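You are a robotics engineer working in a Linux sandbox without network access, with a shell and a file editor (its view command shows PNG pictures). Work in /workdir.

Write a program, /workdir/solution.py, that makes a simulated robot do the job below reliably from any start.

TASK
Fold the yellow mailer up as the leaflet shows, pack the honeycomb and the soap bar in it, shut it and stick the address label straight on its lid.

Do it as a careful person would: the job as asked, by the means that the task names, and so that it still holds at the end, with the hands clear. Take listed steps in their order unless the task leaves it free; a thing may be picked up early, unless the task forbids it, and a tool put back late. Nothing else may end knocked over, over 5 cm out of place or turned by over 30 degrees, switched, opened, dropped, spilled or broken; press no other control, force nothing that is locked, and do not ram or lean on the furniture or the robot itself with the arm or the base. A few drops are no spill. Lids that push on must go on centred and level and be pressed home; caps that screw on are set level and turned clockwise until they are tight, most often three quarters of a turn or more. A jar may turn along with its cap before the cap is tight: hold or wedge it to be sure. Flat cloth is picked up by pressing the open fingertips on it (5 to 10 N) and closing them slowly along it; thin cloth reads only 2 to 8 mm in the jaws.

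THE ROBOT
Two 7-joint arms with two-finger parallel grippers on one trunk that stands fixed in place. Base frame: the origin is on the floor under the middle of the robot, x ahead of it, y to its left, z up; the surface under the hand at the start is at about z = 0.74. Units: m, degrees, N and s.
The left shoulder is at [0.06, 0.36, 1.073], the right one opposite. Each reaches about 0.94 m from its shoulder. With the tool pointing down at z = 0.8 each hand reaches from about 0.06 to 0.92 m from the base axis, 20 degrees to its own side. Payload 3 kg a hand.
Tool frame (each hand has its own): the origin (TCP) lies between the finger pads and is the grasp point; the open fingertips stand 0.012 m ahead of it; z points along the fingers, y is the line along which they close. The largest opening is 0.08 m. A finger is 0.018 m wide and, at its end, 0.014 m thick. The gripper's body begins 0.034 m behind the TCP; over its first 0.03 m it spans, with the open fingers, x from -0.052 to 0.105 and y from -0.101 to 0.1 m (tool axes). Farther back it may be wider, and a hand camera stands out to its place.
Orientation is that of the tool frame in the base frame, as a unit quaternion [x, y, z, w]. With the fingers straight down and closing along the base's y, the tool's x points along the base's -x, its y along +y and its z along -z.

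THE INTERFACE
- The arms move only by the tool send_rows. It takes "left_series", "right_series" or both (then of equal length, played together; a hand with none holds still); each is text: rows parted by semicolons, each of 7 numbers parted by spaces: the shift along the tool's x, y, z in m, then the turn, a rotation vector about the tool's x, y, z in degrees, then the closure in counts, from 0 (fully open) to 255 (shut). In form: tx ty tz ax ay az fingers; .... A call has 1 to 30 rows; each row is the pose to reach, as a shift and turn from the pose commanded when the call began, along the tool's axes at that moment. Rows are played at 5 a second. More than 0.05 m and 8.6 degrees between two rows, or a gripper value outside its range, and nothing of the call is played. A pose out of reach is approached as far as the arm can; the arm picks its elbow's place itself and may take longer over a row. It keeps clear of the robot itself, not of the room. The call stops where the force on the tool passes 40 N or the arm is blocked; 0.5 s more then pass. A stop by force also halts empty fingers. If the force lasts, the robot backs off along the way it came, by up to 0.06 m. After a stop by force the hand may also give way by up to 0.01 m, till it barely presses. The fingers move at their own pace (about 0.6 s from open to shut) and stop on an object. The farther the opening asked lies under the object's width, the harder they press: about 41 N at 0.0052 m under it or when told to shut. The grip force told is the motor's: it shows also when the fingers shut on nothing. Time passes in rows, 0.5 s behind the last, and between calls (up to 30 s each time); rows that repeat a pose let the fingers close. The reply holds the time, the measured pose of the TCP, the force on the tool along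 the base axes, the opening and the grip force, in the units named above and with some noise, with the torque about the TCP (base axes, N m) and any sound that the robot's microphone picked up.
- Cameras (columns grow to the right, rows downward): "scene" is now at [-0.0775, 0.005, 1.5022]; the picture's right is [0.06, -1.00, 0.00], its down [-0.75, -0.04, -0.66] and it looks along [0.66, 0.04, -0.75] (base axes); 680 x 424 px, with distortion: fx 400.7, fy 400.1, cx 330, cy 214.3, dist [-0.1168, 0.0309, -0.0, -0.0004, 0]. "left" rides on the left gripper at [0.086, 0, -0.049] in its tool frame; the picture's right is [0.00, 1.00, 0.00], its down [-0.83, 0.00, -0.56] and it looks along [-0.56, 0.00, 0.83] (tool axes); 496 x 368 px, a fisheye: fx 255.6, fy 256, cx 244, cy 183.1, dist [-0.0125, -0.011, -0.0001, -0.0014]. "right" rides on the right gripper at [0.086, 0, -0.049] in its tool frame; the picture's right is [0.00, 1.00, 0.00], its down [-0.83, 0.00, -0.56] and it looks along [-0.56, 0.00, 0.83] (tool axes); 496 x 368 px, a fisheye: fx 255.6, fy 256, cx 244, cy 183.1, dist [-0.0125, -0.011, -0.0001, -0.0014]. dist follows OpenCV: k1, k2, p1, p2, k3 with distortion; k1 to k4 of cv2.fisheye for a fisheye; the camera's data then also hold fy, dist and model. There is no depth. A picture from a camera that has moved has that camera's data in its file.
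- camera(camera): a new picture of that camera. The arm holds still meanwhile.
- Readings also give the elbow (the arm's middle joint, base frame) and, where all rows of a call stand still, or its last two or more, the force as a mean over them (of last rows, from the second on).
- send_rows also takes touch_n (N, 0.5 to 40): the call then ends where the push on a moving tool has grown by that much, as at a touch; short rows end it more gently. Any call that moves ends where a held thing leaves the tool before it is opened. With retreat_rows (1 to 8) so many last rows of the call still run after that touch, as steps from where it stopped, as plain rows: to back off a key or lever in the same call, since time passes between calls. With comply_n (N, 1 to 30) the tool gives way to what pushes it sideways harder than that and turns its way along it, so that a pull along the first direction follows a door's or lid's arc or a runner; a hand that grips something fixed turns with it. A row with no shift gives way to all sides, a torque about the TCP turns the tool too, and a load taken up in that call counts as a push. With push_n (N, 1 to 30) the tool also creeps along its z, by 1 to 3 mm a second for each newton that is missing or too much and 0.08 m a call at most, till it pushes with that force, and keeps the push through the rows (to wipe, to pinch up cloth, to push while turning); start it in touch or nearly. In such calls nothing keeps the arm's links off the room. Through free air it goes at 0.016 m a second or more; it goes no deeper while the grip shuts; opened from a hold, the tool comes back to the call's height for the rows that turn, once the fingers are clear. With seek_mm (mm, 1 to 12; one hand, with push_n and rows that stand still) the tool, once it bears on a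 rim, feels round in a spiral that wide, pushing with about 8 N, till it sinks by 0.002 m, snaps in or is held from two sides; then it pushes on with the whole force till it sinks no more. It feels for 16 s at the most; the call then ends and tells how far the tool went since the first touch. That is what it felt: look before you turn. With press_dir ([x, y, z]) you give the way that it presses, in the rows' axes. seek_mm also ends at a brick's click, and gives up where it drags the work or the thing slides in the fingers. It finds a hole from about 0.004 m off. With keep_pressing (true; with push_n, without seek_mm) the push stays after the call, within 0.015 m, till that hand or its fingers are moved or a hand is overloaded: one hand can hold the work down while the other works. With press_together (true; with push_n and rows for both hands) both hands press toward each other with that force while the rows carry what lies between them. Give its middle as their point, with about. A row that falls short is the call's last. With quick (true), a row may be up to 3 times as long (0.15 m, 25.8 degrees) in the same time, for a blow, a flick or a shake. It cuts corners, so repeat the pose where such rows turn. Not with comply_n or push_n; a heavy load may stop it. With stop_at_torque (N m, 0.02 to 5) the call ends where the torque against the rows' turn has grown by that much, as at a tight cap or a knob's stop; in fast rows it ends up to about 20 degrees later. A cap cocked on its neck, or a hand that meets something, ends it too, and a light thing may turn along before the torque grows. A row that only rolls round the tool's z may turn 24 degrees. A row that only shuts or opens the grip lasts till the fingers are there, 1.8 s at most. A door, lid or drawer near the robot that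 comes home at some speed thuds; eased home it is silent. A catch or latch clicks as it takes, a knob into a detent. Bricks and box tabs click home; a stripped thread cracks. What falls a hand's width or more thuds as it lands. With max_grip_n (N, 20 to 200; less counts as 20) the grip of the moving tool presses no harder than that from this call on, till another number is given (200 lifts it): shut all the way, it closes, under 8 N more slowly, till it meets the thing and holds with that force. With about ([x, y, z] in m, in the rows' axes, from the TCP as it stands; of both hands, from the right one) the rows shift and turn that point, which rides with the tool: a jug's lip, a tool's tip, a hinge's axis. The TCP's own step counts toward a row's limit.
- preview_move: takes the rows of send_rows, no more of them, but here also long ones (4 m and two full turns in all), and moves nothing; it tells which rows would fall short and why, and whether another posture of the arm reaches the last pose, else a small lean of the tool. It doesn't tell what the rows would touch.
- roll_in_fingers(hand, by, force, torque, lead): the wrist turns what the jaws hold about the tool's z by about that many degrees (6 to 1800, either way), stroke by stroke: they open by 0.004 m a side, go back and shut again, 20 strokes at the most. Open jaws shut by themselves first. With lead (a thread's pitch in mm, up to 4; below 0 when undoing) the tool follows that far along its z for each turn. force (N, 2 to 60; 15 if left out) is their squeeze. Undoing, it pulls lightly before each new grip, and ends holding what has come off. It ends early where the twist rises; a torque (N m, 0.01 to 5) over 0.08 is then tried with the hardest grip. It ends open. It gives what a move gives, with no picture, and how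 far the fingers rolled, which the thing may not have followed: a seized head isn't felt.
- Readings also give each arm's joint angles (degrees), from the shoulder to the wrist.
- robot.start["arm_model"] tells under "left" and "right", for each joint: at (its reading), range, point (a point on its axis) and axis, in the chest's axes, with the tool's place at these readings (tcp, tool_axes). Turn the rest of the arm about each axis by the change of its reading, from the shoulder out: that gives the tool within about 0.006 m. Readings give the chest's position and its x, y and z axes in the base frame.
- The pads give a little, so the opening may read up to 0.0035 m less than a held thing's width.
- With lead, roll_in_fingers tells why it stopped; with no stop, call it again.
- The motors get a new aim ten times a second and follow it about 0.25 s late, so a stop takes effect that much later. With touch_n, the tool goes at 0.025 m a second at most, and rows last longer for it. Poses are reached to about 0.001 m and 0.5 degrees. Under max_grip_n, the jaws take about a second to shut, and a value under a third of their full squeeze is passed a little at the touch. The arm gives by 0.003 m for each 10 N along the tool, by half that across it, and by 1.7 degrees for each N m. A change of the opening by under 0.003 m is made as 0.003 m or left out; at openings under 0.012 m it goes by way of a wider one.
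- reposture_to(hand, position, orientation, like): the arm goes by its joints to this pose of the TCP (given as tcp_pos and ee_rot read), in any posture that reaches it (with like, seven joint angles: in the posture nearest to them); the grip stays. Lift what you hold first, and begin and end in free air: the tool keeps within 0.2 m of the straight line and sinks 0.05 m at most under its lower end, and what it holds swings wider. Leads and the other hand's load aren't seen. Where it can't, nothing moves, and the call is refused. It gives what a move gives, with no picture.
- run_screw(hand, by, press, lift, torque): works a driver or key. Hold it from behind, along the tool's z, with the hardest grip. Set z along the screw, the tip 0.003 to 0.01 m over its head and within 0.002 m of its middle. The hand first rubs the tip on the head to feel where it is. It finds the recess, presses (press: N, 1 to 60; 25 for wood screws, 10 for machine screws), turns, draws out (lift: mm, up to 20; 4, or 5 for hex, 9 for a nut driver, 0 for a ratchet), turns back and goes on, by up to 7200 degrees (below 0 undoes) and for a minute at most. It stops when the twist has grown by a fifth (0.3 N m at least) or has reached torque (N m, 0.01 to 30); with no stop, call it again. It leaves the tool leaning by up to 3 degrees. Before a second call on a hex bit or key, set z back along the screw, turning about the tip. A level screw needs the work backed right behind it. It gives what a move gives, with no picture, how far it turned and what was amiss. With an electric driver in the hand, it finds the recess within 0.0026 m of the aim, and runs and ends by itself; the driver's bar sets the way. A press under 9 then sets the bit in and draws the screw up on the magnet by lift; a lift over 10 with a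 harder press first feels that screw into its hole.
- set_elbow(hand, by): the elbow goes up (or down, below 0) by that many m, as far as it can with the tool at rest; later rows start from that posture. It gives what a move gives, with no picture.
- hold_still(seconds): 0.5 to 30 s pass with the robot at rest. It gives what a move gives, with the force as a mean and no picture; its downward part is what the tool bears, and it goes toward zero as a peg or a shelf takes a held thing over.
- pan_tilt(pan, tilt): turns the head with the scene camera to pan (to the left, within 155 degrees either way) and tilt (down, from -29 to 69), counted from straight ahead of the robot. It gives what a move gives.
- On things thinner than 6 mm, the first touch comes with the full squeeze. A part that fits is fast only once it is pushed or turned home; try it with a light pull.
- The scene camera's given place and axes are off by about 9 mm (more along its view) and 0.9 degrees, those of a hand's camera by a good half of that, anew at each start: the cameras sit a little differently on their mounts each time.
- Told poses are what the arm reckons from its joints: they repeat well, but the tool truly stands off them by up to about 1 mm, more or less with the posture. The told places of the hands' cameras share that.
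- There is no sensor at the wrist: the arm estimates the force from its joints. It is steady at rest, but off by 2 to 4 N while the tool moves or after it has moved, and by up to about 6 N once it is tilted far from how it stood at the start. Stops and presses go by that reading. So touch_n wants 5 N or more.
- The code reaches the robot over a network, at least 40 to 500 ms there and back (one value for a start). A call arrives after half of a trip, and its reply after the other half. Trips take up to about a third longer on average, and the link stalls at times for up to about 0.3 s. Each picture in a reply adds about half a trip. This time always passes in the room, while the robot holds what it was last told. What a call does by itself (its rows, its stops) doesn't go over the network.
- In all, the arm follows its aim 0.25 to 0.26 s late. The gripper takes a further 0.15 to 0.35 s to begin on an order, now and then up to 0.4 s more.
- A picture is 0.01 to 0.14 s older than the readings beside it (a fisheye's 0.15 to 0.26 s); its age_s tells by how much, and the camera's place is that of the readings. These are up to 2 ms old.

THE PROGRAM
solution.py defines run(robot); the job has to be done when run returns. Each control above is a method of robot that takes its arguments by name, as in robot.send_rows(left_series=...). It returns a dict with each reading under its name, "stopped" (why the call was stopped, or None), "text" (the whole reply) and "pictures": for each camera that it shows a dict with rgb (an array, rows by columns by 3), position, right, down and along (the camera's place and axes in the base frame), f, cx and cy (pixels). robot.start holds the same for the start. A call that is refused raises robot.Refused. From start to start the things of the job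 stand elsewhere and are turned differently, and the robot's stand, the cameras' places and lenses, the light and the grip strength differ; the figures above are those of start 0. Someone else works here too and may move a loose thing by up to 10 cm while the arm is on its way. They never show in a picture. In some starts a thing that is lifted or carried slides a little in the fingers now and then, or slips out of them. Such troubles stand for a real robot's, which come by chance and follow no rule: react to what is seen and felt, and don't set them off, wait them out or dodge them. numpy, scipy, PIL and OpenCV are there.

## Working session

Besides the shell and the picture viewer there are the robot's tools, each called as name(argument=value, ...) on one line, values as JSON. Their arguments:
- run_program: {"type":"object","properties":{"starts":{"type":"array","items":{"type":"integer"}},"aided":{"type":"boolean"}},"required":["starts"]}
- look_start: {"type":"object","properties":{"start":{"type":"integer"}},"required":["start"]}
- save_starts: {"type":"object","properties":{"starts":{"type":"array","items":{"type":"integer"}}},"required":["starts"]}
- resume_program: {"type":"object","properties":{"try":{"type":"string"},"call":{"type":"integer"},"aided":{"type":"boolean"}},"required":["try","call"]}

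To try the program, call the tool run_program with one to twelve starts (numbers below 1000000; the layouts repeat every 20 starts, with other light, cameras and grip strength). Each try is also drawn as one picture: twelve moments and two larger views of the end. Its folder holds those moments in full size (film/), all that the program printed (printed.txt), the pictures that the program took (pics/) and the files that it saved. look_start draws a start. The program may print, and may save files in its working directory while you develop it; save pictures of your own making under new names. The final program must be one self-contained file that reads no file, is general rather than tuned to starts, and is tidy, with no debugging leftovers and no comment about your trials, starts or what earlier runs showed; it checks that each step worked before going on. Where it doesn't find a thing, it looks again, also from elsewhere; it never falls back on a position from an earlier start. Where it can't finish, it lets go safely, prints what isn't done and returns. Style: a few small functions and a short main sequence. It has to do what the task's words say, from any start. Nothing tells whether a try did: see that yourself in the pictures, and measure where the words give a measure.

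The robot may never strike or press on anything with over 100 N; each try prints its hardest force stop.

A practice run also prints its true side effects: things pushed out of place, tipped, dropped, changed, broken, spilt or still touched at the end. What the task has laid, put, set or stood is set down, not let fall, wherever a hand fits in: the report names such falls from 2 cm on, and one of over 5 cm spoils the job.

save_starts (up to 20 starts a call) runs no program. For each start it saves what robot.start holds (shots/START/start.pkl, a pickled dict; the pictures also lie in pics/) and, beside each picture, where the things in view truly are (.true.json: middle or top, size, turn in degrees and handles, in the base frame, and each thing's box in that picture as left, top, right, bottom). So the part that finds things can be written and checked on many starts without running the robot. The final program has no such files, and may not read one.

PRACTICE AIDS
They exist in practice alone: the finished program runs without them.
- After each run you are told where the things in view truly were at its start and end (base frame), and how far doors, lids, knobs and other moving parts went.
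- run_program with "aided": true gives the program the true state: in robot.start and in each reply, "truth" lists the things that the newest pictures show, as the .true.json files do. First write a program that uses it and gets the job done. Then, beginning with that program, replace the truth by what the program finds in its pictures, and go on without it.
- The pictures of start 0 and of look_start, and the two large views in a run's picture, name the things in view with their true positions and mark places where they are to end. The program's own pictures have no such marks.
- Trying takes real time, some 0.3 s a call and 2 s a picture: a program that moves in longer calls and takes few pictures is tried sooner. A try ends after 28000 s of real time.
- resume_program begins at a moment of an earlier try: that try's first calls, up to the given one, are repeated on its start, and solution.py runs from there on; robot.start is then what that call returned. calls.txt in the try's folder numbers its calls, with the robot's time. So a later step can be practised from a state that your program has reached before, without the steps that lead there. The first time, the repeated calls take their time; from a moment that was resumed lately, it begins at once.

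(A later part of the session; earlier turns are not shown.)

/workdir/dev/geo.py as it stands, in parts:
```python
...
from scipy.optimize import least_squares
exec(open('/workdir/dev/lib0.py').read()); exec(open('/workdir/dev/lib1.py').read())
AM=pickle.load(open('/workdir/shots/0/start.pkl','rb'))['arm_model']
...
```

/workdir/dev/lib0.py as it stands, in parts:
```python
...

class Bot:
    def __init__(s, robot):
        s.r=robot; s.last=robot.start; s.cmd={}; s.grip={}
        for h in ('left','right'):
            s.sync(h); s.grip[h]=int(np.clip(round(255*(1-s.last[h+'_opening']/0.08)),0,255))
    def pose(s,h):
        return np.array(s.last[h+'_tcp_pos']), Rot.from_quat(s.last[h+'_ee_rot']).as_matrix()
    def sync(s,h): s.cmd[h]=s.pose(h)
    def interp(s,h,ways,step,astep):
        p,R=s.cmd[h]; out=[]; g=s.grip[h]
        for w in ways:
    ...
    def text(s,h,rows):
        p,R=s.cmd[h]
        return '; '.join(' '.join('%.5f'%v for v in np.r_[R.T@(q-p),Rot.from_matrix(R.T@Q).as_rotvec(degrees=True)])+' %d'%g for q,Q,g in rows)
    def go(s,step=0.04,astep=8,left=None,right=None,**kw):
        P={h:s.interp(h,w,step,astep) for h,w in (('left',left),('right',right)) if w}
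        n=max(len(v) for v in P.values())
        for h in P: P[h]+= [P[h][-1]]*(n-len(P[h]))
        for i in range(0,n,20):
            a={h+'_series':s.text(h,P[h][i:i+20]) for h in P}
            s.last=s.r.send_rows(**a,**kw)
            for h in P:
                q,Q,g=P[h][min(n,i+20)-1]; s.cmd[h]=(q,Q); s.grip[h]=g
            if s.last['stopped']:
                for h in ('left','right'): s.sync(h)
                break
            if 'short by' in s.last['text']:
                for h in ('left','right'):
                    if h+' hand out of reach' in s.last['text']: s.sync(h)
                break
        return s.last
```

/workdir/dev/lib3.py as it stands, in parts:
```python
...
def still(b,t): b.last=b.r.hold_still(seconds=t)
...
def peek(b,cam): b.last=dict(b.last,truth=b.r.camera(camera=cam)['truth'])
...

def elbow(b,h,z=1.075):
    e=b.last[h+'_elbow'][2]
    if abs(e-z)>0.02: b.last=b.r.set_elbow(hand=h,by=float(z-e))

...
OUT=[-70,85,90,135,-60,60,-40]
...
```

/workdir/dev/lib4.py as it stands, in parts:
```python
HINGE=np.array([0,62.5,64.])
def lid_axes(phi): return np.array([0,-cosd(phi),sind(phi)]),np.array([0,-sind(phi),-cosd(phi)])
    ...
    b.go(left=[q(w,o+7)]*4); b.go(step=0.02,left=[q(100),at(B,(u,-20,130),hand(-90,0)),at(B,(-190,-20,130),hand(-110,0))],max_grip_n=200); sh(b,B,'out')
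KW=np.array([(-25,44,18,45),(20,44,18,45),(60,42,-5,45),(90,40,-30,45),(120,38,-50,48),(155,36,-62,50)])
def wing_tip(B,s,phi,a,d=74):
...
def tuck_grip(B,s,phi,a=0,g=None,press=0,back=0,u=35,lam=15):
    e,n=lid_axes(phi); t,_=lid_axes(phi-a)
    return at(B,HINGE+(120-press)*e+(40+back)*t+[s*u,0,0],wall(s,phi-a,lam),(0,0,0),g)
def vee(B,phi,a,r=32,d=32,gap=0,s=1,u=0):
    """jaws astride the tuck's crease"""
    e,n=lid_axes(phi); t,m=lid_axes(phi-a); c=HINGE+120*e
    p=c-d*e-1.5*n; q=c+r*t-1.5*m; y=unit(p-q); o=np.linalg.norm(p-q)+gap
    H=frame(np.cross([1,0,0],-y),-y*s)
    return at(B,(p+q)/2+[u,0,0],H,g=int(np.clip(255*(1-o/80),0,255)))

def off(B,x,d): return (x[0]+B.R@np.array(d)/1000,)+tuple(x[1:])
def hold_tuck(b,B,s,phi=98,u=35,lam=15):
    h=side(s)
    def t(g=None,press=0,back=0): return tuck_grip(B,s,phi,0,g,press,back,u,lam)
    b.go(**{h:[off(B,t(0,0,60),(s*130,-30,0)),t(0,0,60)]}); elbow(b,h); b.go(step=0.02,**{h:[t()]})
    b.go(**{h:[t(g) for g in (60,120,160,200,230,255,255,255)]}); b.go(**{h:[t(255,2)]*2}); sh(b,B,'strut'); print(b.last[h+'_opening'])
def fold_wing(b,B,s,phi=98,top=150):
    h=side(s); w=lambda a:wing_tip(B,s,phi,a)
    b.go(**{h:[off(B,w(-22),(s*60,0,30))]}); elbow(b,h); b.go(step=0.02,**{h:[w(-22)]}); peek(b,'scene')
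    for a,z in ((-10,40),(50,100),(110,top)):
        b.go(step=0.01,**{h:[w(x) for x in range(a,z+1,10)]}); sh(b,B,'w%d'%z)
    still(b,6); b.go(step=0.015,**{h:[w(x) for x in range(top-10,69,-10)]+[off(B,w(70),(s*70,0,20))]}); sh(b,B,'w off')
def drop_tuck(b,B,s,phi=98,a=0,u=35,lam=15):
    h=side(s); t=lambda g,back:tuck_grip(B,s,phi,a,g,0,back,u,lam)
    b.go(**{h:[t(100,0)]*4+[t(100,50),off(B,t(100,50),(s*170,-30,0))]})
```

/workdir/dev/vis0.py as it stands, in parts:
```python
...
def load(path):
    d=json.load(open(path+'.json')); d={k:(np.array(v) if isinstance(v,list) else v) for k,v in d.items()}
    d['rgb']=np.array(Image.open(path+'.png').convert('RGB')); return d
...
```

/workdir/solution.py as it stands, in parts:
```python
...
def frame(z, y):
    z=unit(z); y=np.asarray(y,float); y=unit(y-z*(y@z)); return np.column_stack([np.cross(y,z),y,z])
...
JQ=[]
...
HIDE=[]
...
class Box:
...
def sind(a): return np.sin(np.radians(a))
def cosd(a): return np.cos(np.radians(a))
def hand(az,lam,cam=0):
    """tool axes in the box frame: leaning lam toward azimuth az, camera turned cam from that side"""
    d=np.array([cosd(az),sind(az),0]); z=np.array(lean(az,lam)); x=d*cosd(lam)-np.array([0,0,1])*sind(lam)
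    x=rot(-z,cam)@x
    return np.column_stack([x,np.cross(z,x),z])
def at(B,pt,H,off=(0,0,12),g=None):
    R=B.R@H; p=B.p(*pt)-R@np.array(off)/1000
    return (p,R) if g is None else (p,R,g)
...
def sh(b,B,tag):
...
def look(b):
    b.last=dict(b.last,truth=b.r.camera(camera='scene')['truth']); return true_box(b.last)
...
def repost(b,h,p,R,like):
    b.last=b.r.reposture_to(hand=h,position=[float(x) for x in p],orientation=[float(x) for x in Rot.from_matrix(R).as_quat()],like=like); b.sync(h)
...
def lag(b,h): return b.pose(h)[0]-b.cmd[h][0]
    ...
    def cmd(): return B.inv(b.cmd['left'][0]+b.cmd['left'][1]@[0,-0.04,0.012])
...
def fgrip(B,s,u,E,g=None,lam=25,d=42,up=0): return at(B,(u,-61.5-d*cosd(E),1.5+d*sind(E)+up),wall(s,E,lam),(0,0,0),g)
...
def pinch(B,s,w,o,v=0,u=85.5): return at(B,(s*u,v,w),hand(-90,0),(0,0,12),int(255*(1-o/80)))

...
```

resume_program(try="054_start0", call=180, aided=true)

```text
start 0: the program ran to its end; ended at 471 s after 35 calls; force stops 0; side effects: hp box flap is still touched; picture: runs/056_start0/film.png
truly, at the start (base frame, m): yellow mailer middle [0.515, 0.03, 0.741], turned -97.0 degrees; honeycomb middle [0.651, 0.3, 0.75], turned 115.0 degrees; yellow mailer inside top [0.519, 0.029, 0.743], turned -97.0 degrees; soap bar middle [0.652, 0.439, 0.749], turned 99.0 degrees; address label middle [0.5, -0.268, 0.815], turned -104.0 degrees; yellow mailer left inner wall middle [0.539, 0.218, 0.741], turned to 0.0 degrees (shut 90.0, open 0.0); yellow mailer left wall top middle [0.535, 0.184, 0.741], turned to 0.0 degrees (shut 90.0, open 0.0); yellow mailer left outer wall middle [0.53, 0.149, 0.741], turned to 0.0 degrees (shut 90.0, open 0.0); yellow mailer right front ear middle [0.409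, -0.069, 0.741], turned to -0.0 degrees (shut 90.0, open 0.0); yellow mailer left front ear middle [0.438, 0.153, 0.741], turned to -0.0 degrees (shut 90.0, open 0.0); yellow mailer right outer wall middle [0.499, -0.089, 0.741], turned to 0.0 degrees (shut 90.0, open 0.0); yellow mailer front wall middle [0.423, 0.042, 0.741], turned to 0.0 degrees (shut 90.0, open 0.0); yellow mailer left back ear middle [0.62, 0.13, 0.741], turned to 0.0 degrees (shut 90.0, open 0.0); yellow mailer right wall top middle [0.494, -0.124, 0.741], turned to 0.0 degrees (shut 90.0, open 0.0); yellow mailer right inner wall middle [0.49, -0.158, 0.741], turned to 0.0 degrees (shut 90.0, open 0.0); yellow mailer right back ear middle [0.591, -0.093, 0.741], turned to 0.0 degrees (shut 90.0, open 0.0)
truly, at the end (base frame, m): yellow mailer middle [0.528, 0.083, 0.742], turned -90.0 degrees; honeycomb middle [0.539, 0.106, 0.754], turned -174.0 degrees; yellow mailer inside top [0.532, 0.083, 0.743], turned -90.0 degrees; soap bar middle [0.539, 0.055, 0.752], turned -176.0 degrees; address label middle [0.488, -0.282, 0.815], turned -93.0 degrees; yellow mailer tuck flap middle [0.613, 0.083, 0.95], turned to 1.4 degrees (shut 90.0, open 0.0); yellow mailer lid middle [0.599, 0.083, 0.864], turned to -10.2 degrees (shut 90.0, open 0.0); yellow mailer right lid wing middle [0.576, 0.004, 0.869], turned to 85.7 degrees (shut 90.0, open 0.0); yellow mailer left lid wing middle [0.577, 0.167, 0.868], turned to 71.5 degrees (shut 90.0, open 0.0); yellow mailer back wall middle [0.589, 0.083, 0.773], turned to 90.6 degrees (shut 90.0, open 0.0); yellow mailer right wall top middle [0.528, -0.003, 0.805], turned to 81.5 degrees (shut 90.0, open 0.0); yellow mailer left wall top middle [0.527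, 0.168, 0.804], turned to 91.7 degrees (shut 90.0, open 0.0); yellow mailer right inner wall middle [0.528, 0.001, 0.775], turned to 97.8 degrees (shut 90.0, open 0.0); yellow mailer right outer wall middle [0.528, -0.006, 0.773], turned to 89.6 degrees (shut 90.0, open 0.0); yellow mailer left inner wall middle [0.527, 0.164, 0.773], turned to 87.7 degrees (shut 90.0, open 0.0); yellow mailer left outer wall middle [0.527, 0.171, 0.773], turned to 89.6 degrees (shut 90.0, open 0.0)
truly, parts that move: yellow mailer left inner wall turns from 90 (shut) to 0 (open) degrees: 0 at the start, 0 to 87.7 on the way, 87.7 at the end; yellow mailer left wall top turns from 90 (shut) to 0 (open) degrees: 0 at the start, 0 to 91.8 on the way, 91.7 at the end; yellow mailer left outer wall turns from 90 (shut) to 0 (open) degrees: 0 at the start, 0 to 89.6 on the way, 89.6 at the end; yellow mailer right front ear turns from 90 (shut) to 0 (open) degrees: -0 at the start, -0 to 89.6 on the way, 89.6 at the end; yellow mailer left front ear turns from 90 (shut) to 0 (open) degrees: -0 at the start, -0 to -0 on the way, -0 at the end; yellow mailer right outer wall turns from 90 (shut) to 0 (open) degrees: 0 at the start, 0 to 89.6 on the way, 89.6 at the end; yellow mailer front wall turns from 90 (shut) to 0 (open) degrees: 0 at the start, 0 to 90.5 on the way, 90.1 at the end; yellow mailer left back ear turns from 90 (shut) to 0 (open) degrees: 0 at the start, 0 to 0 on the way, 0 at the end
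moved   l e[1,1,0] F[1,-2,4] r e[-1,0,0] F[1,0,2] lw=1 rw=-1 tuck=0 | [0.532, 0.081, 0.741] y-89 t0
strut   l e[0,2,1] F[-1,-2,5] r e[0,0,0] F[1,-1,1] lid=-9 lw=1 rw=-1 tuck=1 | [0.531, 0.081, 0.742] y-90 t0
0.0027
w40     l e[1,2,1] F[0,-2,4] r e[1,0,-1] F[3,0,-1] lid=-10 lw=1 rw=36 tuck=0 | [0.53, 0.083, 0.741] y-91 t0
w100    l e[0,2,0] F[-1,-1,4] r e[1,0,-1] F[3,-1,-2] lid=-11 lw=1 rw=94 tuck=2 | [0.529, 0.082, 0.742] y-90 t0
w150    l e[-1,2,1] F[0,0,3] r e[0,-1,0] F[2,-2,-2] lid=-11 lw=1 rw=146 tuck=2 | [0.529, 0.082, 0.741] y-90 t0
w off   l e[0,2,1] F[-2,0,3] r e[0,0,-1] F[1,-1,-1] lid=-11 lw=1 rw=86 tuck=2 | [0.529, 0.082, 0.741] y-90 t0
strut   l e[1,1,0] F[0,0,0] r e[0,1,1] F[0,-1,6] lid=-10 lw=1 rw=86 tuck=1 | [0.529, 0.082, 0.741] y-90 t0
0.0027
w40     l e[-1,1,0] F[-3,2,2] r e[0,0,0] F[1,-2,6] lid=-10 lw=33 rw=86 tuck=1 | [0.528, 0.08, 0.741] y-89 t0
w100    l e[-1,0,-1] F[-2,-2,-3] r e[0,1,0] F[4,0,4] lid=-11 lw=101 rw=86 tuck=2 | [0.527, 0.082, 0.742] y-90 t0
w150    l e[0,0,0] F[-3,-1,2] r e[0,1,0] F[5,0,5] lid=-10 lw=122 rw=86 tuck=2 | [0.528, 0.082, 0.742] y-90 t0
      ! left hand out of reach, approached as far as the arm can: row 3 (row 3: joint 6 at its end (1 is at the shoulder); short by 0.008 m and 4.0 degrees)
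w off   l e[0,0,0] F[-3,-1,0] r e[0,1,0] F[4,0,5] lid=-10 lw=124 rw=86 tuck=2 | [0.528, 0.082, 0.742] y-90 t0
      ! left hand out of reach, approached as far as the arm can: row 1 (row 1: joint 6 at its end (1 is at the shoulder); short by 0.007 m and 3.0 degrees)
wings   l e[0,1,0] F[0,-1,2] r e[-1,0,0] F[1,0,4] lid=-10 lw=72 rw=86 tuck=1 | [0.528, 0.083, 0.742] y-90 t0
```

```bash
cd /workdir; cat dev/kin.py; tail -2 runs/056_start0/calls.txt; python3 - <<'E'
import pickle
m=pickle.load(open('/workdir/shots/0/start.pkl','rb'))['arm_model']
print(m['left']['range'], m['right']['range'])
E
```

```text
exec(open('/workdir/dev/geo.py').read()); exec(open('/workdir/dev/lib2.py').read()); exec(open('/workdir/dev/lib3.py').read())
LO=np.array([r[0] for r in AM['left']['range']]); HI=np.array([r[1] for r in AM['left']['range']])
def rodr(a,t):
    K=np.array([[0,-a[2],a[1]],[a[2],0,-a[0]],[-a[1],a[0],0]]); return np.eye(3)+np.sin(t)*K+(1-np.cos(t))*K@K
ARR={h:[np.array(AM[h][k],float) for k in ('at','point','axis','tcp','tool_axes')] for h in AM if h in('left','right')}
def fk(h,q):
    at_,P,A,tcp,TA=ARR[h]; R=np.eye(3); t=np.zeros(3); T=[]
    for i in range(7):
        ax=R@A[i]; ax=ax/np.linalg.norm(ax); pt=R@P[i]+t; Q=rodr(ax,np.radians(q[i]-at_[i])); R=Q@R; t=Q@(t-pt)+pt; T.append((pt+CH,ax))
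    return R@tcp+t+CH,R@TA.T,T
def step_to(h,q,p,R,sw=None,n=30):
    q=np.array(q,float)
    for _ in range(n):
        a,A,T=fk(h,q); e=np.r_[p-a,Rot.from_matrix(R@A.T).as_rotvec()*0.3]
        J=np.array([np.r_[np.cross(ax,a-pt),ax*0.3] for pt,ax in T]).T
        if sw is not None:
            s0=swivel(h,T); g=[(swivel(h,fk(h,q+d*0.1)[2])-s0)/0.1 for d in np.eye(7)]
            J=np.vstack([J,np.array(g)*0.1]); e=np.r_[e,np.radians(sw-s0)*0.1]
        if np.linalg.norm(e)<2e-4: break
        d=np.degrees(J.T@np.linalg.solve(J@J.T+1e-5*np.eye(len(e)),e)); q=np.clip(q+d*min(1,20/np.abs(d).max()),LO,HI)
    return q,np.linalg.norm(e[:6])*1000
def track(h,q,path):
    out=[]; a,A,_=fk(h,q)
    for w in path:
        p,R=w[:2]; rv=Rot.from_matrix(R@A.T).as_rotvec(); n=int(max(np.linalg.norm(p-a)/0.015,np.linalg.norm(rv)/0.08))+1
        for i in range(1,n+1):
            q,e=step_to(h,q,a+(p-a)*i/n,Rot.from_rotvec(rv*i/n).as_matrix()@A,n=8); out.append(np.r_[q,e])
        a,A=p,R
    return np.array(out)
def seed(h,p,R,sw):
    best=None
    for q0 in ([-30,50,60,125,-50,60,-50],[-100,54,106,140,-54,72,-55],[0,0,0,130,0,60,-90],[0,0,0,130,0,60,40]):
        q,e=step_to(h,q0,p,R,sw,60); e+=abs(swivel(h,fk(h,q)[2])-sw)+(50 if q[5]<0 else 0)
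        if best is None or e<best[1]: best=(q,e)
        if e<2: break
    return best
def study(name,h,path,sws=(-20,0,20,40,60,75,90)):
    s='%-14s'%name
    for sw in sws:
        q,e=seed(h,*path[0][:2],sw)
        if e>5: s+=' | %3d: ---------- '%sw; continue
        Q=track(h,q,path); m=np.minimum(Q[:,:7]-LO,HI-Q[:,:7]).min(0); m[5]=99
        s+=' | %3d: %3.0f j%d%3.0f%s>%3.0f'%(sw,Q[:,5].min(),m.argmin()+1,m.min(),'!' if Q[:,7].max()>2 else ' ',swivel(h,fk(h,Q[-1,:7])[2]))
    print(s)
214 470.4 s send_rows
215 470.5 s camera
[[-164.0, 164.0], [-99.0, 99.0], [-164.0, 164.0], [6.0, 174.0], [-164.0, 164.0], [-33.0, 179.0], [-209.0, 119.0]] [[-164.0, 164.0], [-99.0, 99.0], [-164.0, 164.0], [6.0, 174.0], [-164.0, 164.0], [-33.0, 179.0], [-209.0, 119.0]]
```

```bash
cd /workdir; python3 - <<'E'
s=open('dev/lib0.py').read()
a=s.index("        for i in range(0,n,20):")
s=s[:a]+'''        i=0
        while i<n:
            j=i+1
            while j<min(n,i+24) and all(Rot.from_matrix(s.cmd[h][1].T@P[h][j][1]).magnitude()<(0.4 if s.last[h+'_joint angles'][5]<60 else 0.8) for h in P): j+=1
            s.last=s.r.send_rows(**{h+'_series':s.text(h,P[h][i:j]) for h in P},**kw); i=j
            for h in P:
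                q,Q,g=P[h][j-1]; s.cmd[h]=(q,Q); s.grip[h]=g
            if s.last['stopped']:
                for h in ('left','right'): s.sync(h)
                break
            if 'short by' in s.last['text']:
                for h in ('left','right'):
                    if h+' hand out of reach' in s.last['text']: s.sync(h)
                break
            for h in P:
                e=s.last[h+'_elbow'][2]-EZ
                if s.keep and e>0.035 and s.last[h+'_joint angles'][5]<60: s.last=s.r.set_elbow(hand=h,by=-float(e))
        return s.last
'''
s=s.replace("class Bot:","EZ=1.04\nclass Bot:\n    keep=True")
open('dev/lib0.py','w').write(s)
s=open('dev/lib3.py').read().replace("def elbow(b,h,z=1.075)","def elbow(b,h,z=EZ)")
open('dev/lib3.py','w').write(s)
s=open('dev/lib4.py').read().replace("(60,42,-5,45),(90,40,-30,45),(120,38,-50,48)","(60,42,-5,40),(90,40,-30,38),(120,38,-50,43)")
open('dev/lib4.py','w').write(s)
E
cat > dev/e35.py <<'E'
HIDE+='F B lfe rfe lbe rbe Lo Lt Li Ro Rt Ri'.split()
def run(robot):
    b=Bot(robot); b.grip['right']=255; b.grip['left']=255; B=Box(0.53,0.08,-90)
    b.cmd['right']=tuck_grip(B,1,98,0,None,2,0,10,10)
    repost(b,'left',*at(B,(-280,-40,220),hand(180,10)),OUT); JQ.append('left')
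    fold_wing(b,B,-1); JQ[:]=['right']
    b.go(left=[at(B,(-280,-40,220),hand(180,10))]); peek(b,'scene'); sh(b,B,'wings')
    def t(phi,a,g=None,press=2,back=0): return tuck_grip(B,1,phi,a,g,press,back,10,10)
    for A in ((10,20,30),(40,50,60),(70,80,90),(100,110,120)):
        b.go(step=0.01,right=[t(np.interp(a,[0,60,120],[98,110,120]),a) for a in A]); sh(b,B,'t%d'%A[-1])
    still(b,6)
    b.go(step=0.01,right=[t(np.interp(a,[60,120],[95,120]),a) for a in range(110,64,-10)]); sh(b,B,'back')
    for phi in (85,75,65):
        b.go(step=0.01,right=[t(phi+5,66),t(phi,66)]); sh(b,B,'p%d'%phi)
    b.go(right=[t(65,66,150,0)]*4+[t(65,66,150,0,45)]); peek(b,'scene'); sh(b,B,'free')
E
cat dev/lib[0-4].py dev/e35.py > solution.py
```

```text
(no output)
```

resume_program(try="056_start0", call=214, aided=true)

```text
start 0: the program ran to its end; ended at 531 s after 37 calls; force stops 0; side effects: none; picture: runs/057_start0/film.png
truly, at the start (base frame, m): yellow mailer middle [0.515, 0.03, 0.741], turned -97.0 degrees; honeycomb middle [0.651, 0.3, 0.75], turned 115.0 degrees; yellow mailer inside top [0.519, 0.029, 0.743], turned -97.0 degrees; soap bar middle [0.652, 0.439, 0.749], turned 99.0 degrees; address label middle [0.5, -0.268, 0.815], turned -104.0 degrees; yellow mailer left inner wall middle [0.539, 0.218, 0.741], turned to 0.0 degrees (shut 90.0, open 0.0); yellow mailer left wall top middle [0.535, 0.184, 0.741], turned to 0.0 degrees (shut 90.0, open 0.0); yellow mailer left outer wall middle [0.53, 0.149, 0.741], turned to 0.0 degrees (shut 90.0, open 0.0); yellow mailer right front ear middle [0.409, -0.069, 0.741], turned to -0.0 degrees (shut 90.0, open 0.0); yellow mailer left front ear middle [0.438, 0.153, 0.741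], turned to -0.0 degrees (shut 90.0, open 0.0); yellow mailer right outer wall middle [0.499, -0.089, 0.741], turned to 0.0 degrees (shut 90.0, open 0.0); yellow mailer front wall middle [0.423, 0.042, 0.741], turned to 0.0 degrees (shut 90.0, open 0.0); yellow mailer left back ear middle [0.62, 0.13, 0.741], turned to 0.0 degrees (shut 90.0, open 0.0); yellow mailer right wall top middle [0.494, -0.124, 0.741], turned to 0.0 degrees (shut 90.0, open 0.0); yellow mailer right inner wall middle [0.49, -0.158, 0.741], turned to 0.0 degrees (shut 90.0, open 0.0); yellow mailer right back ear middle [0.591, -0.093, 0.741], turned to 0.0 degrees (shut 90.0, open 0.0)
truly, at the end (base frame, m): yellow mailer middle [0.528, 0.083, 0.741], turned -90.0 degrees; honeycomb middle [0.538, 0.107, 0.753], turned -174.0 degrees; yellow mailer inside top [0.532, 0.083, 0.743], turned -90.0 degrees; soap bar middle [0.538, 0.055, 0.752], turned -176.0 degrees; address label middle [0.488, -0.282, 0.815], turned -93.0 degrees; yellow mailer tuck flap middle [0.553, 0.083, 0.931], turned to 71.2 degrees (shut 90.0, open 0.0); yellow mailer right lid wing middle [0.561, 0.004, 0.864], turned to 85.6 degrees (shut 90.0, open 0.0); yellow mailer lid middle [0.584, 0.083, 0.864], turned to 2.4 degrees (shut 90.0, open 0.0); yellow mailer front wall middle [0.466, 0.083, 0.773], turned to 90.1 degrees (shut 90.0, open 0.0); yellow mailer left lid wing middle [0.56, 0.16, 0.864], turned to 90.0 degrees (shut 90.0, open 0.0); yellow mailer right wall top middle [0.528, -0.002, 0.805], turned to 81.5 degrees (shut 90.0, open 0.0); yellow mailer left wall top middle [0.527, 0.168, 0.804], turned to 91.6 degrees (shut 90.0, open 0.0); yellow mailer right front ear middle [0.494, -0.002, 0.772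], turned to 89.6 degrees (shut 90.0, open 0.0); yellow mailer right inner wall middle [0.528, 0.002, 0.774], turned to 97.8 degrees (shut 90.0, open 0.0); yellow mailer right outer wall middle [0.528, -0.006, 0.773], turned to 89.6 degrees (shut 90.0, open 0.0); yellow mailer left inner wall middle [0.527, 0.164, 0.773], turned to 87.7 degrees (shut 90.0, open 0.0)
truly, parts that move: yellow mailer left inner wall turns from 90 (shut) to 0 (open) degrees: 0 at the start, 0 to 87.7 on the way, 87.7 at the end; yellow mailer left wall top turns from 90 (shut) to 0 (open) degrees: 0 at the start, 0 to 91.8 on the way, 91.6 at the end; yellow mailer left outer wall turns from 90 (shut) to 0 (open) degrees: 0 at the start, 0 to 89.6 on the way, 89.6 at the end; yellow mailer right front ear turns from 90 (shut) to 0 (open) degrees: -0 at the start, -0 to 89.6 on the way, 89.6 at the end; yellow mailer left front ear turns from 90 (shut) to 0 (open) degrees: -0 at the start, -0 to -0 on the way, -0 at the end; yellow mailer right outer wall turns from 90 (shut) to 0 (open) degrees: 0 at the start, 0 to 89.6 on the way, 89.6 at the end; yellow mailer front wall turns from 90 (shut) to 0 (open) degrees: 0 at the start, 0 to 90.5 on the way, 90.1 at the end; yellow mailer left back ear turns from 90 (shut) to 0 (open) degrees: 0 at the start, 0 to 0 on the way, 0 at the end
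w40     l e[0,0,1] F[0,-2,0] r e[0,0,0] F[3,0,4] lid=-10 lw=72 rw=86 tuck=1 | [0.529, 0.083, 0.741] y-90 t0
      q [-72, 96, 83, 122, -64, 59, -56]
w100    l e[0,1,1] F[-2,0,0] r e[0,0,0] F[4,0,4] lid=-10 lw=102 rw=86 tuck=1 | [0.529, 0.082, 0.741] y-90 t0
      q [-75, 90, 78, 137, -108, 43, 14]
w150    l e[0,-1,1] F[-2,-5,0] r e[0,1,0] F[3,1,5] lid=-10 lw=152 rw=86 tuck=1 | [0.529, 0.082, 0.741] y-90 t0
      q [-69, 92, 77, 140, -142, 50, 59]
w off   l e[0,0,1] F[-1,-2,0] r e[-1,0,0] F[5,0,5] lid=-10 lw=90 rw=86 tuck=1 | [0.529, 0.082, 0.742] y-90 t0
      q [-85, 93, 84, 134, -76, 53, -35]
wings   l e[0,0,0] F[-1,0,2] r e[0,0,0] F[2,0,4] lid=-10 lw=90 rw=86 tuck=1 | [0.53, 0.082, 0.742] y-90 t0
      q [-15, 90, 100, 82, -80, 94, -21]
t30     l e[0,0,0] F[0,0,2] r e[-1,-1,1] F[0,-1,5] lid=-13 lw=90 rw=86 tuck=28 | [0.531, 0.083, 0.742] y-90 t0
      q [-23, 80, 90, 101, -93, 75, -12]
t60     l e[0,0,0] F[0,0,2] r e[-1,-1,2] F[1,0,8] lid=-18 lw=90 rw=86 tuck=59 | [0.531, 0.083, 0.741] y-90 t0
      q [-26, 74, 84, 113, -119, 67, 4]
t90     l e[0,0,0] F[0,0,1] r e[-1,0,2] F[-1,2,9] lid=-24 lw=90 rw=86 tuck=90 | [0.531, 0.083, 0.742] y-90 t0
      q [-24, 69, 76, 119, -148, 72, 21]
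t120    l e[0,0,0] F[0,0,1] r e[0,1,2] F[-1,3,6] lid=-30 lw=90 rw=86 tuck=121 | [0.53, 0.082, 0.742] y-90 t0
      q [-5, 53, 52, 119, -162, 84, 46]
back    l e[0,0,0] F[-1,0,1] r e[0,0,0] F[1,0,5] lid=-11 lw=90 rw=86 tuck=72 | [0.528, 0.083, 0.741] y-90 t0
      q [-29, 94, 87, 126, -157, 85, 3]
p85     l e[0,0,0] F[-1,0,1] r e[0,-1,1] F[2,0,7] lid=3 lw=90 rw=86 tuck=68 | [0.528, 0.083, 0.741] y-90 t0
      q [-27, 81, 80, 131, -161, 88, 17]
p75     l e[0,0,0] F[0,-1,1] r e[-1,-1,1] F[5,-1,8] lid=13 lw=90 rw=86 tuck=69 | [0.528, 0.083, 0.742] y-90 t0
      q [-21, 68, 72, 134, -164, 94, 30]
p65     l e[0,0,0] F[0,0,1] r e[-1,-1,2] F[1,-1,10] lid=23 lw=90 rw=86 tuck=69 | [0.528, 0.083, 0.742] y-90 t0
      q [-9, 58, 62, 135, -164, 102, 42]
free    l e[0,0,0] F[0,-1,0] r e[0,1,-1] F[0,1,-1] lid=2 lw=90 rw=86 tuck=71 | [0.528, 0.083, 0.741] y-90 t0
      q [-3, 50, 60, 139, -154, 104, 48]
```

```bash
cd /workdir
cat >> dev/lib4.py <<'E'
def rear(B,phi,d,psi,o,s=1):
    """open hand whose rear fingertip lies on the lid"""
    e,n=lid_axes(phi); y=np.array([0,cosd(psi),sind(psi)]); H=frame(np.cross([1,0,0],-y),-y*s)
    return at(B,HINGE+d*e-1.5*n-y*o/2,H,g=int(255*(1-o/80)))
E
cat > dev/e36.py <<'E'
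HIDE+='F B lfe rfe lbe rbe Lo Lt Li Ro Rt Ri'.split()
def run(robot):
    b=Bot(robot); B=Box(0.529,0.082,-90); JQ[:]=['right']
    b.go(right=[off(B,b.cmd['right'],(0,0,90)),off(B,rear(B,108,108,-15,80),(0,-10,70))]); elbow(b,'right')
    b.go(step=0.02,right=[rear(B,108,108,-15,80)]); peek(b,'scene'); sh(b,B,'over')
    for P in ((95,85,75),(65,58,50)):
        b.go(step=0.008,right=[rear(B,p,np.interp(p,[50,95],[90,108]),-12,80) for p in P]); sh(b,B,'p%d'%P[-1])
    for phi,a,r in ((50,66,38),(46,85,36),(42,100,34),(36,114,32),(28,114,32),(21,112,32)):
        b.go(step=0.004,right=[vee(B,phi,a,r,30)]*4); sh(b,B,'v%d %d'%(phi,a))
    peek(b,'right')
    for phi,psi,o in ((20,15,44),(17,5,60),(10,0,70),(4,0,70),(0,0,70),(-1.5,0,70)):
        b.go(step=0.004,right=[rear(B,phi,92,psi,o)]*3); sh(b,B,'r%d'%phi)
    still(b,5); b.go(step=0.005,right=[rear(B,20,92,0,70)]); b.go(right=[at(B,(200,0,220),hand(0,0))]); still(b,3); peek(b,'scene'); sh(b,B,'free')
E
cat dev/lib[0-4].py dev/e36.py > solution.py; tail -2 runs/057_start0/calls.txt
```

```text
250 531.1 s send_rows
251 531.2 s camera
```

resume_program(try="057_start0", call=250, aided=true)

```text
start 0: the program ran to its end; ended at 582 s after 26 calls; force stops 8, the hardest at 50 N; side effects: none; picture: runs/058_start0/film.png
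truly, at the start (base frame, m): yellow mailer middle [0.515, 0.03, 0.741], turned -97.0 degrees; honeycomb middle [0.651, 0.3, 0.75], turned 115.0 degrees; yellow mailer inside top [0.519, 0.029, 0.743], turned -97.0 degrees; soap bar middle [0.652, 0.439, 0.749], turned 99.0 degrees; address label middle [0.5, -0.268, 0.815], turned -104.0 degrees; yellow mailer left inner wall middle [0.539, 0.218, 0.741], turned to 0.0 degrees (shut 90.0, open 0.0); yellow mailer left wall top middle [0.535, 0.184, 0.741], turned to 0.0 degrees (shut 90.0, open 0.0); yellow mailer left outer wall middle [0.53, 0.149, 0.741], turned to 0.0 degrees (shut 90.0, open 0.0); yellow mailer right front ear middle [0.409, -0.069, 0.741], turned to -0.0 degrees (shut 90.0, open 0.0); yellow mailer left front ear middle [0.438, 0.153, 0.741], turned to -0.0 degrees (shut 90.0, open 0.0); yellow mailer right outer wall middle [0.499, -0.089, 0.741], turned to 0.0 degrees (shut 90.0, open 0.0); yellow mailer front wall middle [0.423, 0.042, 0.741], turned to 0.0 degrees (shut 90.0, open 0.0); yellow mailer left back ear middle [0.62, 0.13, 0.741], turned to 0.0 degrees (shut 90.0, open 0.0); yellow mailer right wall top middle [0.494, -0.124, 0.741], turned to 0.0 degrees (shut 90.0, open 0.0); yellow mailer right inner wall middle [0.49, -0.158, 0.741], turned to 0.0 degrees (shut 90.0, open 0.0); yellow mailer right back ear middle [0.591, -0.093, 0.741], turned to 0.0 degrees (shut 90.0, open 0.0)
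truly, at the end (base frame, m): yellow mailer middle [0.469, 0.008, 0.741], turned -69.0 degrees; honeycomb middle [0.475, 0.037, 0.753], turned -159.0 degrees; yellow mailer inside top [0.473, 0.009, 0.743], turned -69.0 degrees; soap bar middle [0.503, -0.012, 0.752], turned -159.0 degrees; address label middle [0.488, -0.282, 0.815], turned -93.0 degrees; yellow mailer right lid wing middle [0.51, -0.061, 0.848], turned to 85.6 degrees (shut 90.0, open 0.0); yellow mailer tuck flap middle [0.45, 0.0, 0.911], turned to 61.3 degrees (shut 90.0, open 0.0); yellow mailer right wall top middle [0.499, -0.072, 0.805], turned to 81.4 degrees (shut 90.0, open 0.0); yellow mailer lid middle [0.502, 0.02, 0.858], turned to 28.4 degrees (shut 90.0, open 0.0); yellow mailer right outer wall middle [0.501, -0.075, 0.773], turned to 89.6 degrees (shut 90.0, open 0.0); yellow mailer right inner wall middle [0.498, -0.068, 0.775], turned to 97.8 degrees (shut 90.0, open 0.0); yellow mailer right back ear middle [0.532, -0.06, 0.772], turned to 89.5 degrees (shut 90.0, open 0.0); yellow mailer right front ear middle [0.467, -0.084, 0.772], turned to 89.5 degrees (shut 90.0, open 0.0); yellow mailer back wall middle [0.527, 0.03, 0.773], turned to 89.0 degrees (shut 90.0, open 0.0); yellow mailer left lid wing middle [0.455, 0.085, 0.848], turned to 89.7 degrees (shut 90.0, open 0.0); yellow mailer front wall middle [0.411, -0.014, 0.773], turned to 89.1 degrees (shut 90.0, open 0.0)
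truly, parts that move: yellow mailer left inner wall turns from 90 (shut) to 0 (open) degrees: 0 at the start, 0 to 97.9 on the way, 97.9 at the end; yellow mailer left wall top turns from 90 (shut) to 0 (open) degrees: 0 at the start, 0 to 91.7 on the way, 81.3 at the end; yellow mailer left outer wall turns from 90 (shut) to 0 (open) degrees: 0 at the start, 0 to 89.6 on the way, 89.6 at the end; yellow mailer right front ear turns from 90 (shut) to 0 (open) degrees: -0 at the start, -0 to 89.6 on the way, 89.5 at the end; yellow mailer left front ear turns from 90 (shut) to 0 (open) degrees: -0 at the start, -0 to -0 on the way, -0 at the end; yellow mailer right outer wall turns from 90 (shut) to 0 (open) degrees: 0 at the start, 0 to 89.6 on the way, 89.6 at the end; yellow mailer front wall turns from 90 (shut) to 0 (open) degrees: 0 at the start, 0 to 90.1 on the way, 89.1 at the end; yellow mailer left back ear turns from 90 (shut) to 0 (open) degrees: 0 at the start, 0 to 0 on the way, 0 at the end
] F[4,0,4] lid=3 lw=90 rw=86 tuck=114 | [0.453, 0.083, 0.741] y-90 t0
      q [-18, 66, 79, 118, -101, 73, 13]
      ! stopped in row 6 (right hand): the force on the tool passed its limit at 42 N (the readings are from after the stop); the commanded pose is now the measured one
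v21 112 l e[0,0,0] F[-1,-1,3] r e[0,0,0] F[1,-1,7] lid=62 lw=90 rw=88 tuck=110 | [0.462, 0.084, 0.768] y-90 t26
      q [-14, 62, 73, 122, -116, 75, 26]
      ! stopped in row 13 (right hand): the force on the tool passed its limit at 46 N (the readings are from after the stop); the commanded pose is now the measured one
r20     l e[0,0,0] F[-2,-2,2] r e[-2,8,17] F[0,12,36] lid=66 lw=90 rw=88 tuck=97 | [0.452, 0.083, 0.778] y-90 t37
      q [-18, 70, 78, 115, -96, 73, 9]
r17     l e[0,0,0] F[0,-2,0] r e[0,0,0] F[-1,-1,10] lid=60 lw=90 rw=88 tuck=93 | [0.432, 0.084, 0.781] y-90 t41
      q [-18, 70, 78, 114, -92, 73, 7]
      ! stopped in row 3 (right hand): the force on the tool passed its limit at 44 N (the readings are from after the stop); the commanded pose is now the measured one
r10     l e[0,0,0] F[1,-1,1] r e[0,0,0] F[-1,-1,8] lid=60 lw=90 rw=88 tuck=89 | [0.432, 0.084, 0.782] y-91 t42
      q [-18, 72, 80, 112, -86, 74, 3]
      ! stopped in row 7 (right hand): the force on the tool passed its limit at 47 N (the readings are from after the stop); the commanded pose is now the measured one
r4      l e[0,0,0] F[0,-2,1] r e[0,0,0] F[1,-1,10] lid=58 lw=90 rw=88 tuck=89 | [0.433, 0.085, 0.782] y-90 t42
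      q [-18, 72, 80, 112, -84, 74, 1]
      ! stopped in row 6 (right hand): the force on the tool passed its limit at 50 N (the readings are from after the stop); the commanded pose is now the measured one
r0      l e[0,0,0] F[0,-2,0] r e[0,0,0] F[1,0,9] lid=58 lw=90 rw=88 tuck=89 | [0.433, 0.086, 0.782] y-90 t42
      q [-18, 73, 80, 111, -83, 75, 0]
      ! stopped in row 6 (right hand): the force on the tool passed its limit at 44 N (the readings are from after the stop); the commanded pose is now the measured one
r-1     l e[0,0,0] F[0,-1,-1] r e[0,0,0] F[1,0,11] lid=58 lw=90 rw=88 tuck=90 | [0.432, 0.087, 0.782] y-90 t41
      q [-18, 72, 80, 111, -82, 74, 0]
      ! stopped in row 6 (right hand): the force on the tool passed its limit at 46 N (the readings are from after the stop); the commanded pose is now the measured one
free    l e[0,0,0] F[0,-2,0] r e[0,0,-3] F[2,1,0] lid=28 lw=90 rw=86 tuck=61 | [0.469, 0.008, 0.741] y-69 t0
      q [-52, 69, 96, 123, -69, 83, -19]
```

```bash
cd /workdir; grep -v "^      q" runs/058_start0/printed.txt | head -12 | cut -c1-170
```

```text
over    l e[0,0,0] F[-1,0,0] r e[0,-1,0] F[2,-1,2] lid=2 lw=90 rw=86 tuck=85 | [0.528, 0.083, 0.741] y-90 t0
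p75     l e[0,0,0] F[0,1,1] r e[0,-1,0] F[2,-1,1] lid=12 lw=90 rw=86 tuck=71 | [0.527, 0.083, 0.741] y-90 t0
p50     l e[0,0,0] F[0,0,1] r e[0,1,2] F[2,0,7] lid=24 lw=90 rw=86 tuck=70 | [0.508, 0.083, 0.741] y-90 t0
v50 66  l e[0,0,0] F[0,0,1] r e[-1,0,3] F[3,0,8] lw=90 rw=86 tuck=110 | [0.475, 0.083, 0.741] y-90 t0
v46 85  l e[0,0,0] F[1,-1,2] r e[0,0,0] F[2,-2,2] lid=2 lw=90 rw=86 tuck=121 | [0.472, 0.083, 0.742] y-90 t0
      ! stopped in row 4 (right hand): the held thing left the tool; the commanded pose is now the measured one
v42 100 l e[0,0,0] F[0,-2,2] r e[0,0,0] F[3,-1,-1] lid=-4 lw=90 rw=86 tuck=151 | [0.449, 0.083, 0.741] y-90 t0
      ! stopped in row 7 (right hand): the held thing left the tool; the commanded pose is now the measured one
v36 114 l e[0,0,0] F[-1,-1,1] r e[0,0,0] F[1,-1,4] lid=-4 lw=90 rw=86 tuck=114 | [0.447, 0.083, 0.741] y-90 t0
      ! stopped in row 5 (right hand): the held thing left the tool; the commanded pose is now the measured one
v28 114 l e[0,0,0] F[-1,-1,1] r e[0,0,0] F[4,0,4] lid=3 lw=90 rw=86 tuck=114 | [0.453, 0.083, 0.741] y-90 t0
      ! stopped in row 6 (right hand): the force on the tool passed its limit at 42 N (the readings are from after the stop); the commanded pose is now the measured one
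```

```bash
cd /workdir
python3 - <<'E'
s=open('dev/lib4.py').read().replace("(155,36,-62,50)","(165,36,-66,50)").replace("top=150","top=162").replace("[w(x) for x in range(a,z+1,10)]","[w(x) for x in range(a,z,10)]+[w(z)]")
s+='''
def fold_tuck(b,B):
    def t(phi,a,g=None,press=2,back=0): return tuck_grip(B,1,phi,a,g,press,back,10,10)
    b.keep=False
    b.go(step=0.01,right=[t(np.interp(a,[0,60,120],[98,110,120]),a) for a in range(10,121,10)]); sh(b,B,'t120')
    still(b,6)
    b.go(step=0.01,right=[t(np.interp(a,[60,120],[95,120]),a) for a in range(110,64,-10)]); sh(b,B,'back')
    b.go(right=[t(95,70,150,0)]*4+[t(95,70,150,0,45)]); b.keep=True
def shut_lid(b,B):
    b.go(right=[off(B,b.cmd['right'],(0,0,90)),off(B,rear(B,112,108,-15,80),(0,-10,70))]); elbow(b,'right')
    b.go(step=0.02,right=[rear(B,112,108,-15,80)]); peek(b,'scene'); sh(b,B,'over')
    bad=lambda:np.linalg.norm(lag(b,'right'))>0.003 or b.last['stopped']
    for P in ((105,95,85,75),(70,65),(58,50)):
        b.go(step=0.008,right=[rear(B,p,np.interp(p,[50,95],[90,108]),-12,80) for p in P]); sh(b,B,'p%d'%P[-1])
        if bad(): return
    for phi,a,r in ((50,66,38),(46,85,36),(42,100,34),(36,114,32),(28,114,32),(21,112,32)):
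        b.go(step=0.004,right=[vee(B,phi,a,r,30)]*4); sh(b,B,'v%d %d'%(phi,a))
        if np.linalg.norm(lag(b,'right'))>0.003: return
    for phi,psi,o in ((20,15,44),(17,5,60),(10,0,70),(4,0,70),(0,0,70),(-1.5,0,70)):
        b.go(step=0.004,right=[rear(B,phi,92,psi,o)]*3); sh(b,B,'r%d'%phi)
        if np.linalg.norm(lag(b,'right'))>0.006: break
    still(b,5); b.go(step=0.005,right=[rear(B,20,92,0,70)]); b.go(right=[at(B,(200,0,220),hand(0,0))]); still(b,3); peek(b,'scene'); sh(b,B,'free')
'''
open('dev/lib4.py','w').write(s)
E
cat > dev/e37.py <<'E'
HIDE+='F B lfe rfe lbe rbe Lo Lt Li Ro Ri'.split()
def run(robot):
    b=Bot(robot); B=look(b)
    hp=lambda C,g,up=0:fgrip(C,-1,-10,90,g,lam=0,d=48,up=up)
    b.go(left=[at(B,(-150,-100,150),hand(180,0)),hp(B,140,70),hp(B,140)]+[hp(B,255)]*4)
    B=Box(0.53,0.08,-90); b.go(step=0.01,left=[hp(B,255)]); b.go(left=[hp(B,140)]*3+[hp(B,140,70),at(B,(-200,-80,200),hand(180,10))])
    B=look(b)
    b.go(right=[at(B,(150,-60,150),hand(-90,0)),pinch(B,1,100,24),pinch(B,1,25,24)]); b.go(step=0.002,right=[pinch(B,1,15,24)]); sh(b,B,'press'); b.go(right=[pinch(B,1,100,24),at(B,(200,-90,170),hand(-90,0)),at(B,(260,-60,200),hand(0,10))]); B=look(b); sh(b,B,'press')
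    hold_tuck(b,B,-1); fold_wing(b,B,1); drop_tuck(b,B,-1)
    hold_tuck(b,B,1,u=10,lam=10); fold_wing(b,B,-1)
    b.go(left=[at(B,(-280,-40,220),hand(180,10))])
    fold_tuck(b,B); B=look(b); shut_lid(b,B)
E
cat dev/lib[0-4].py dev/e37.py > solution.py
```

```text
(no output)
```

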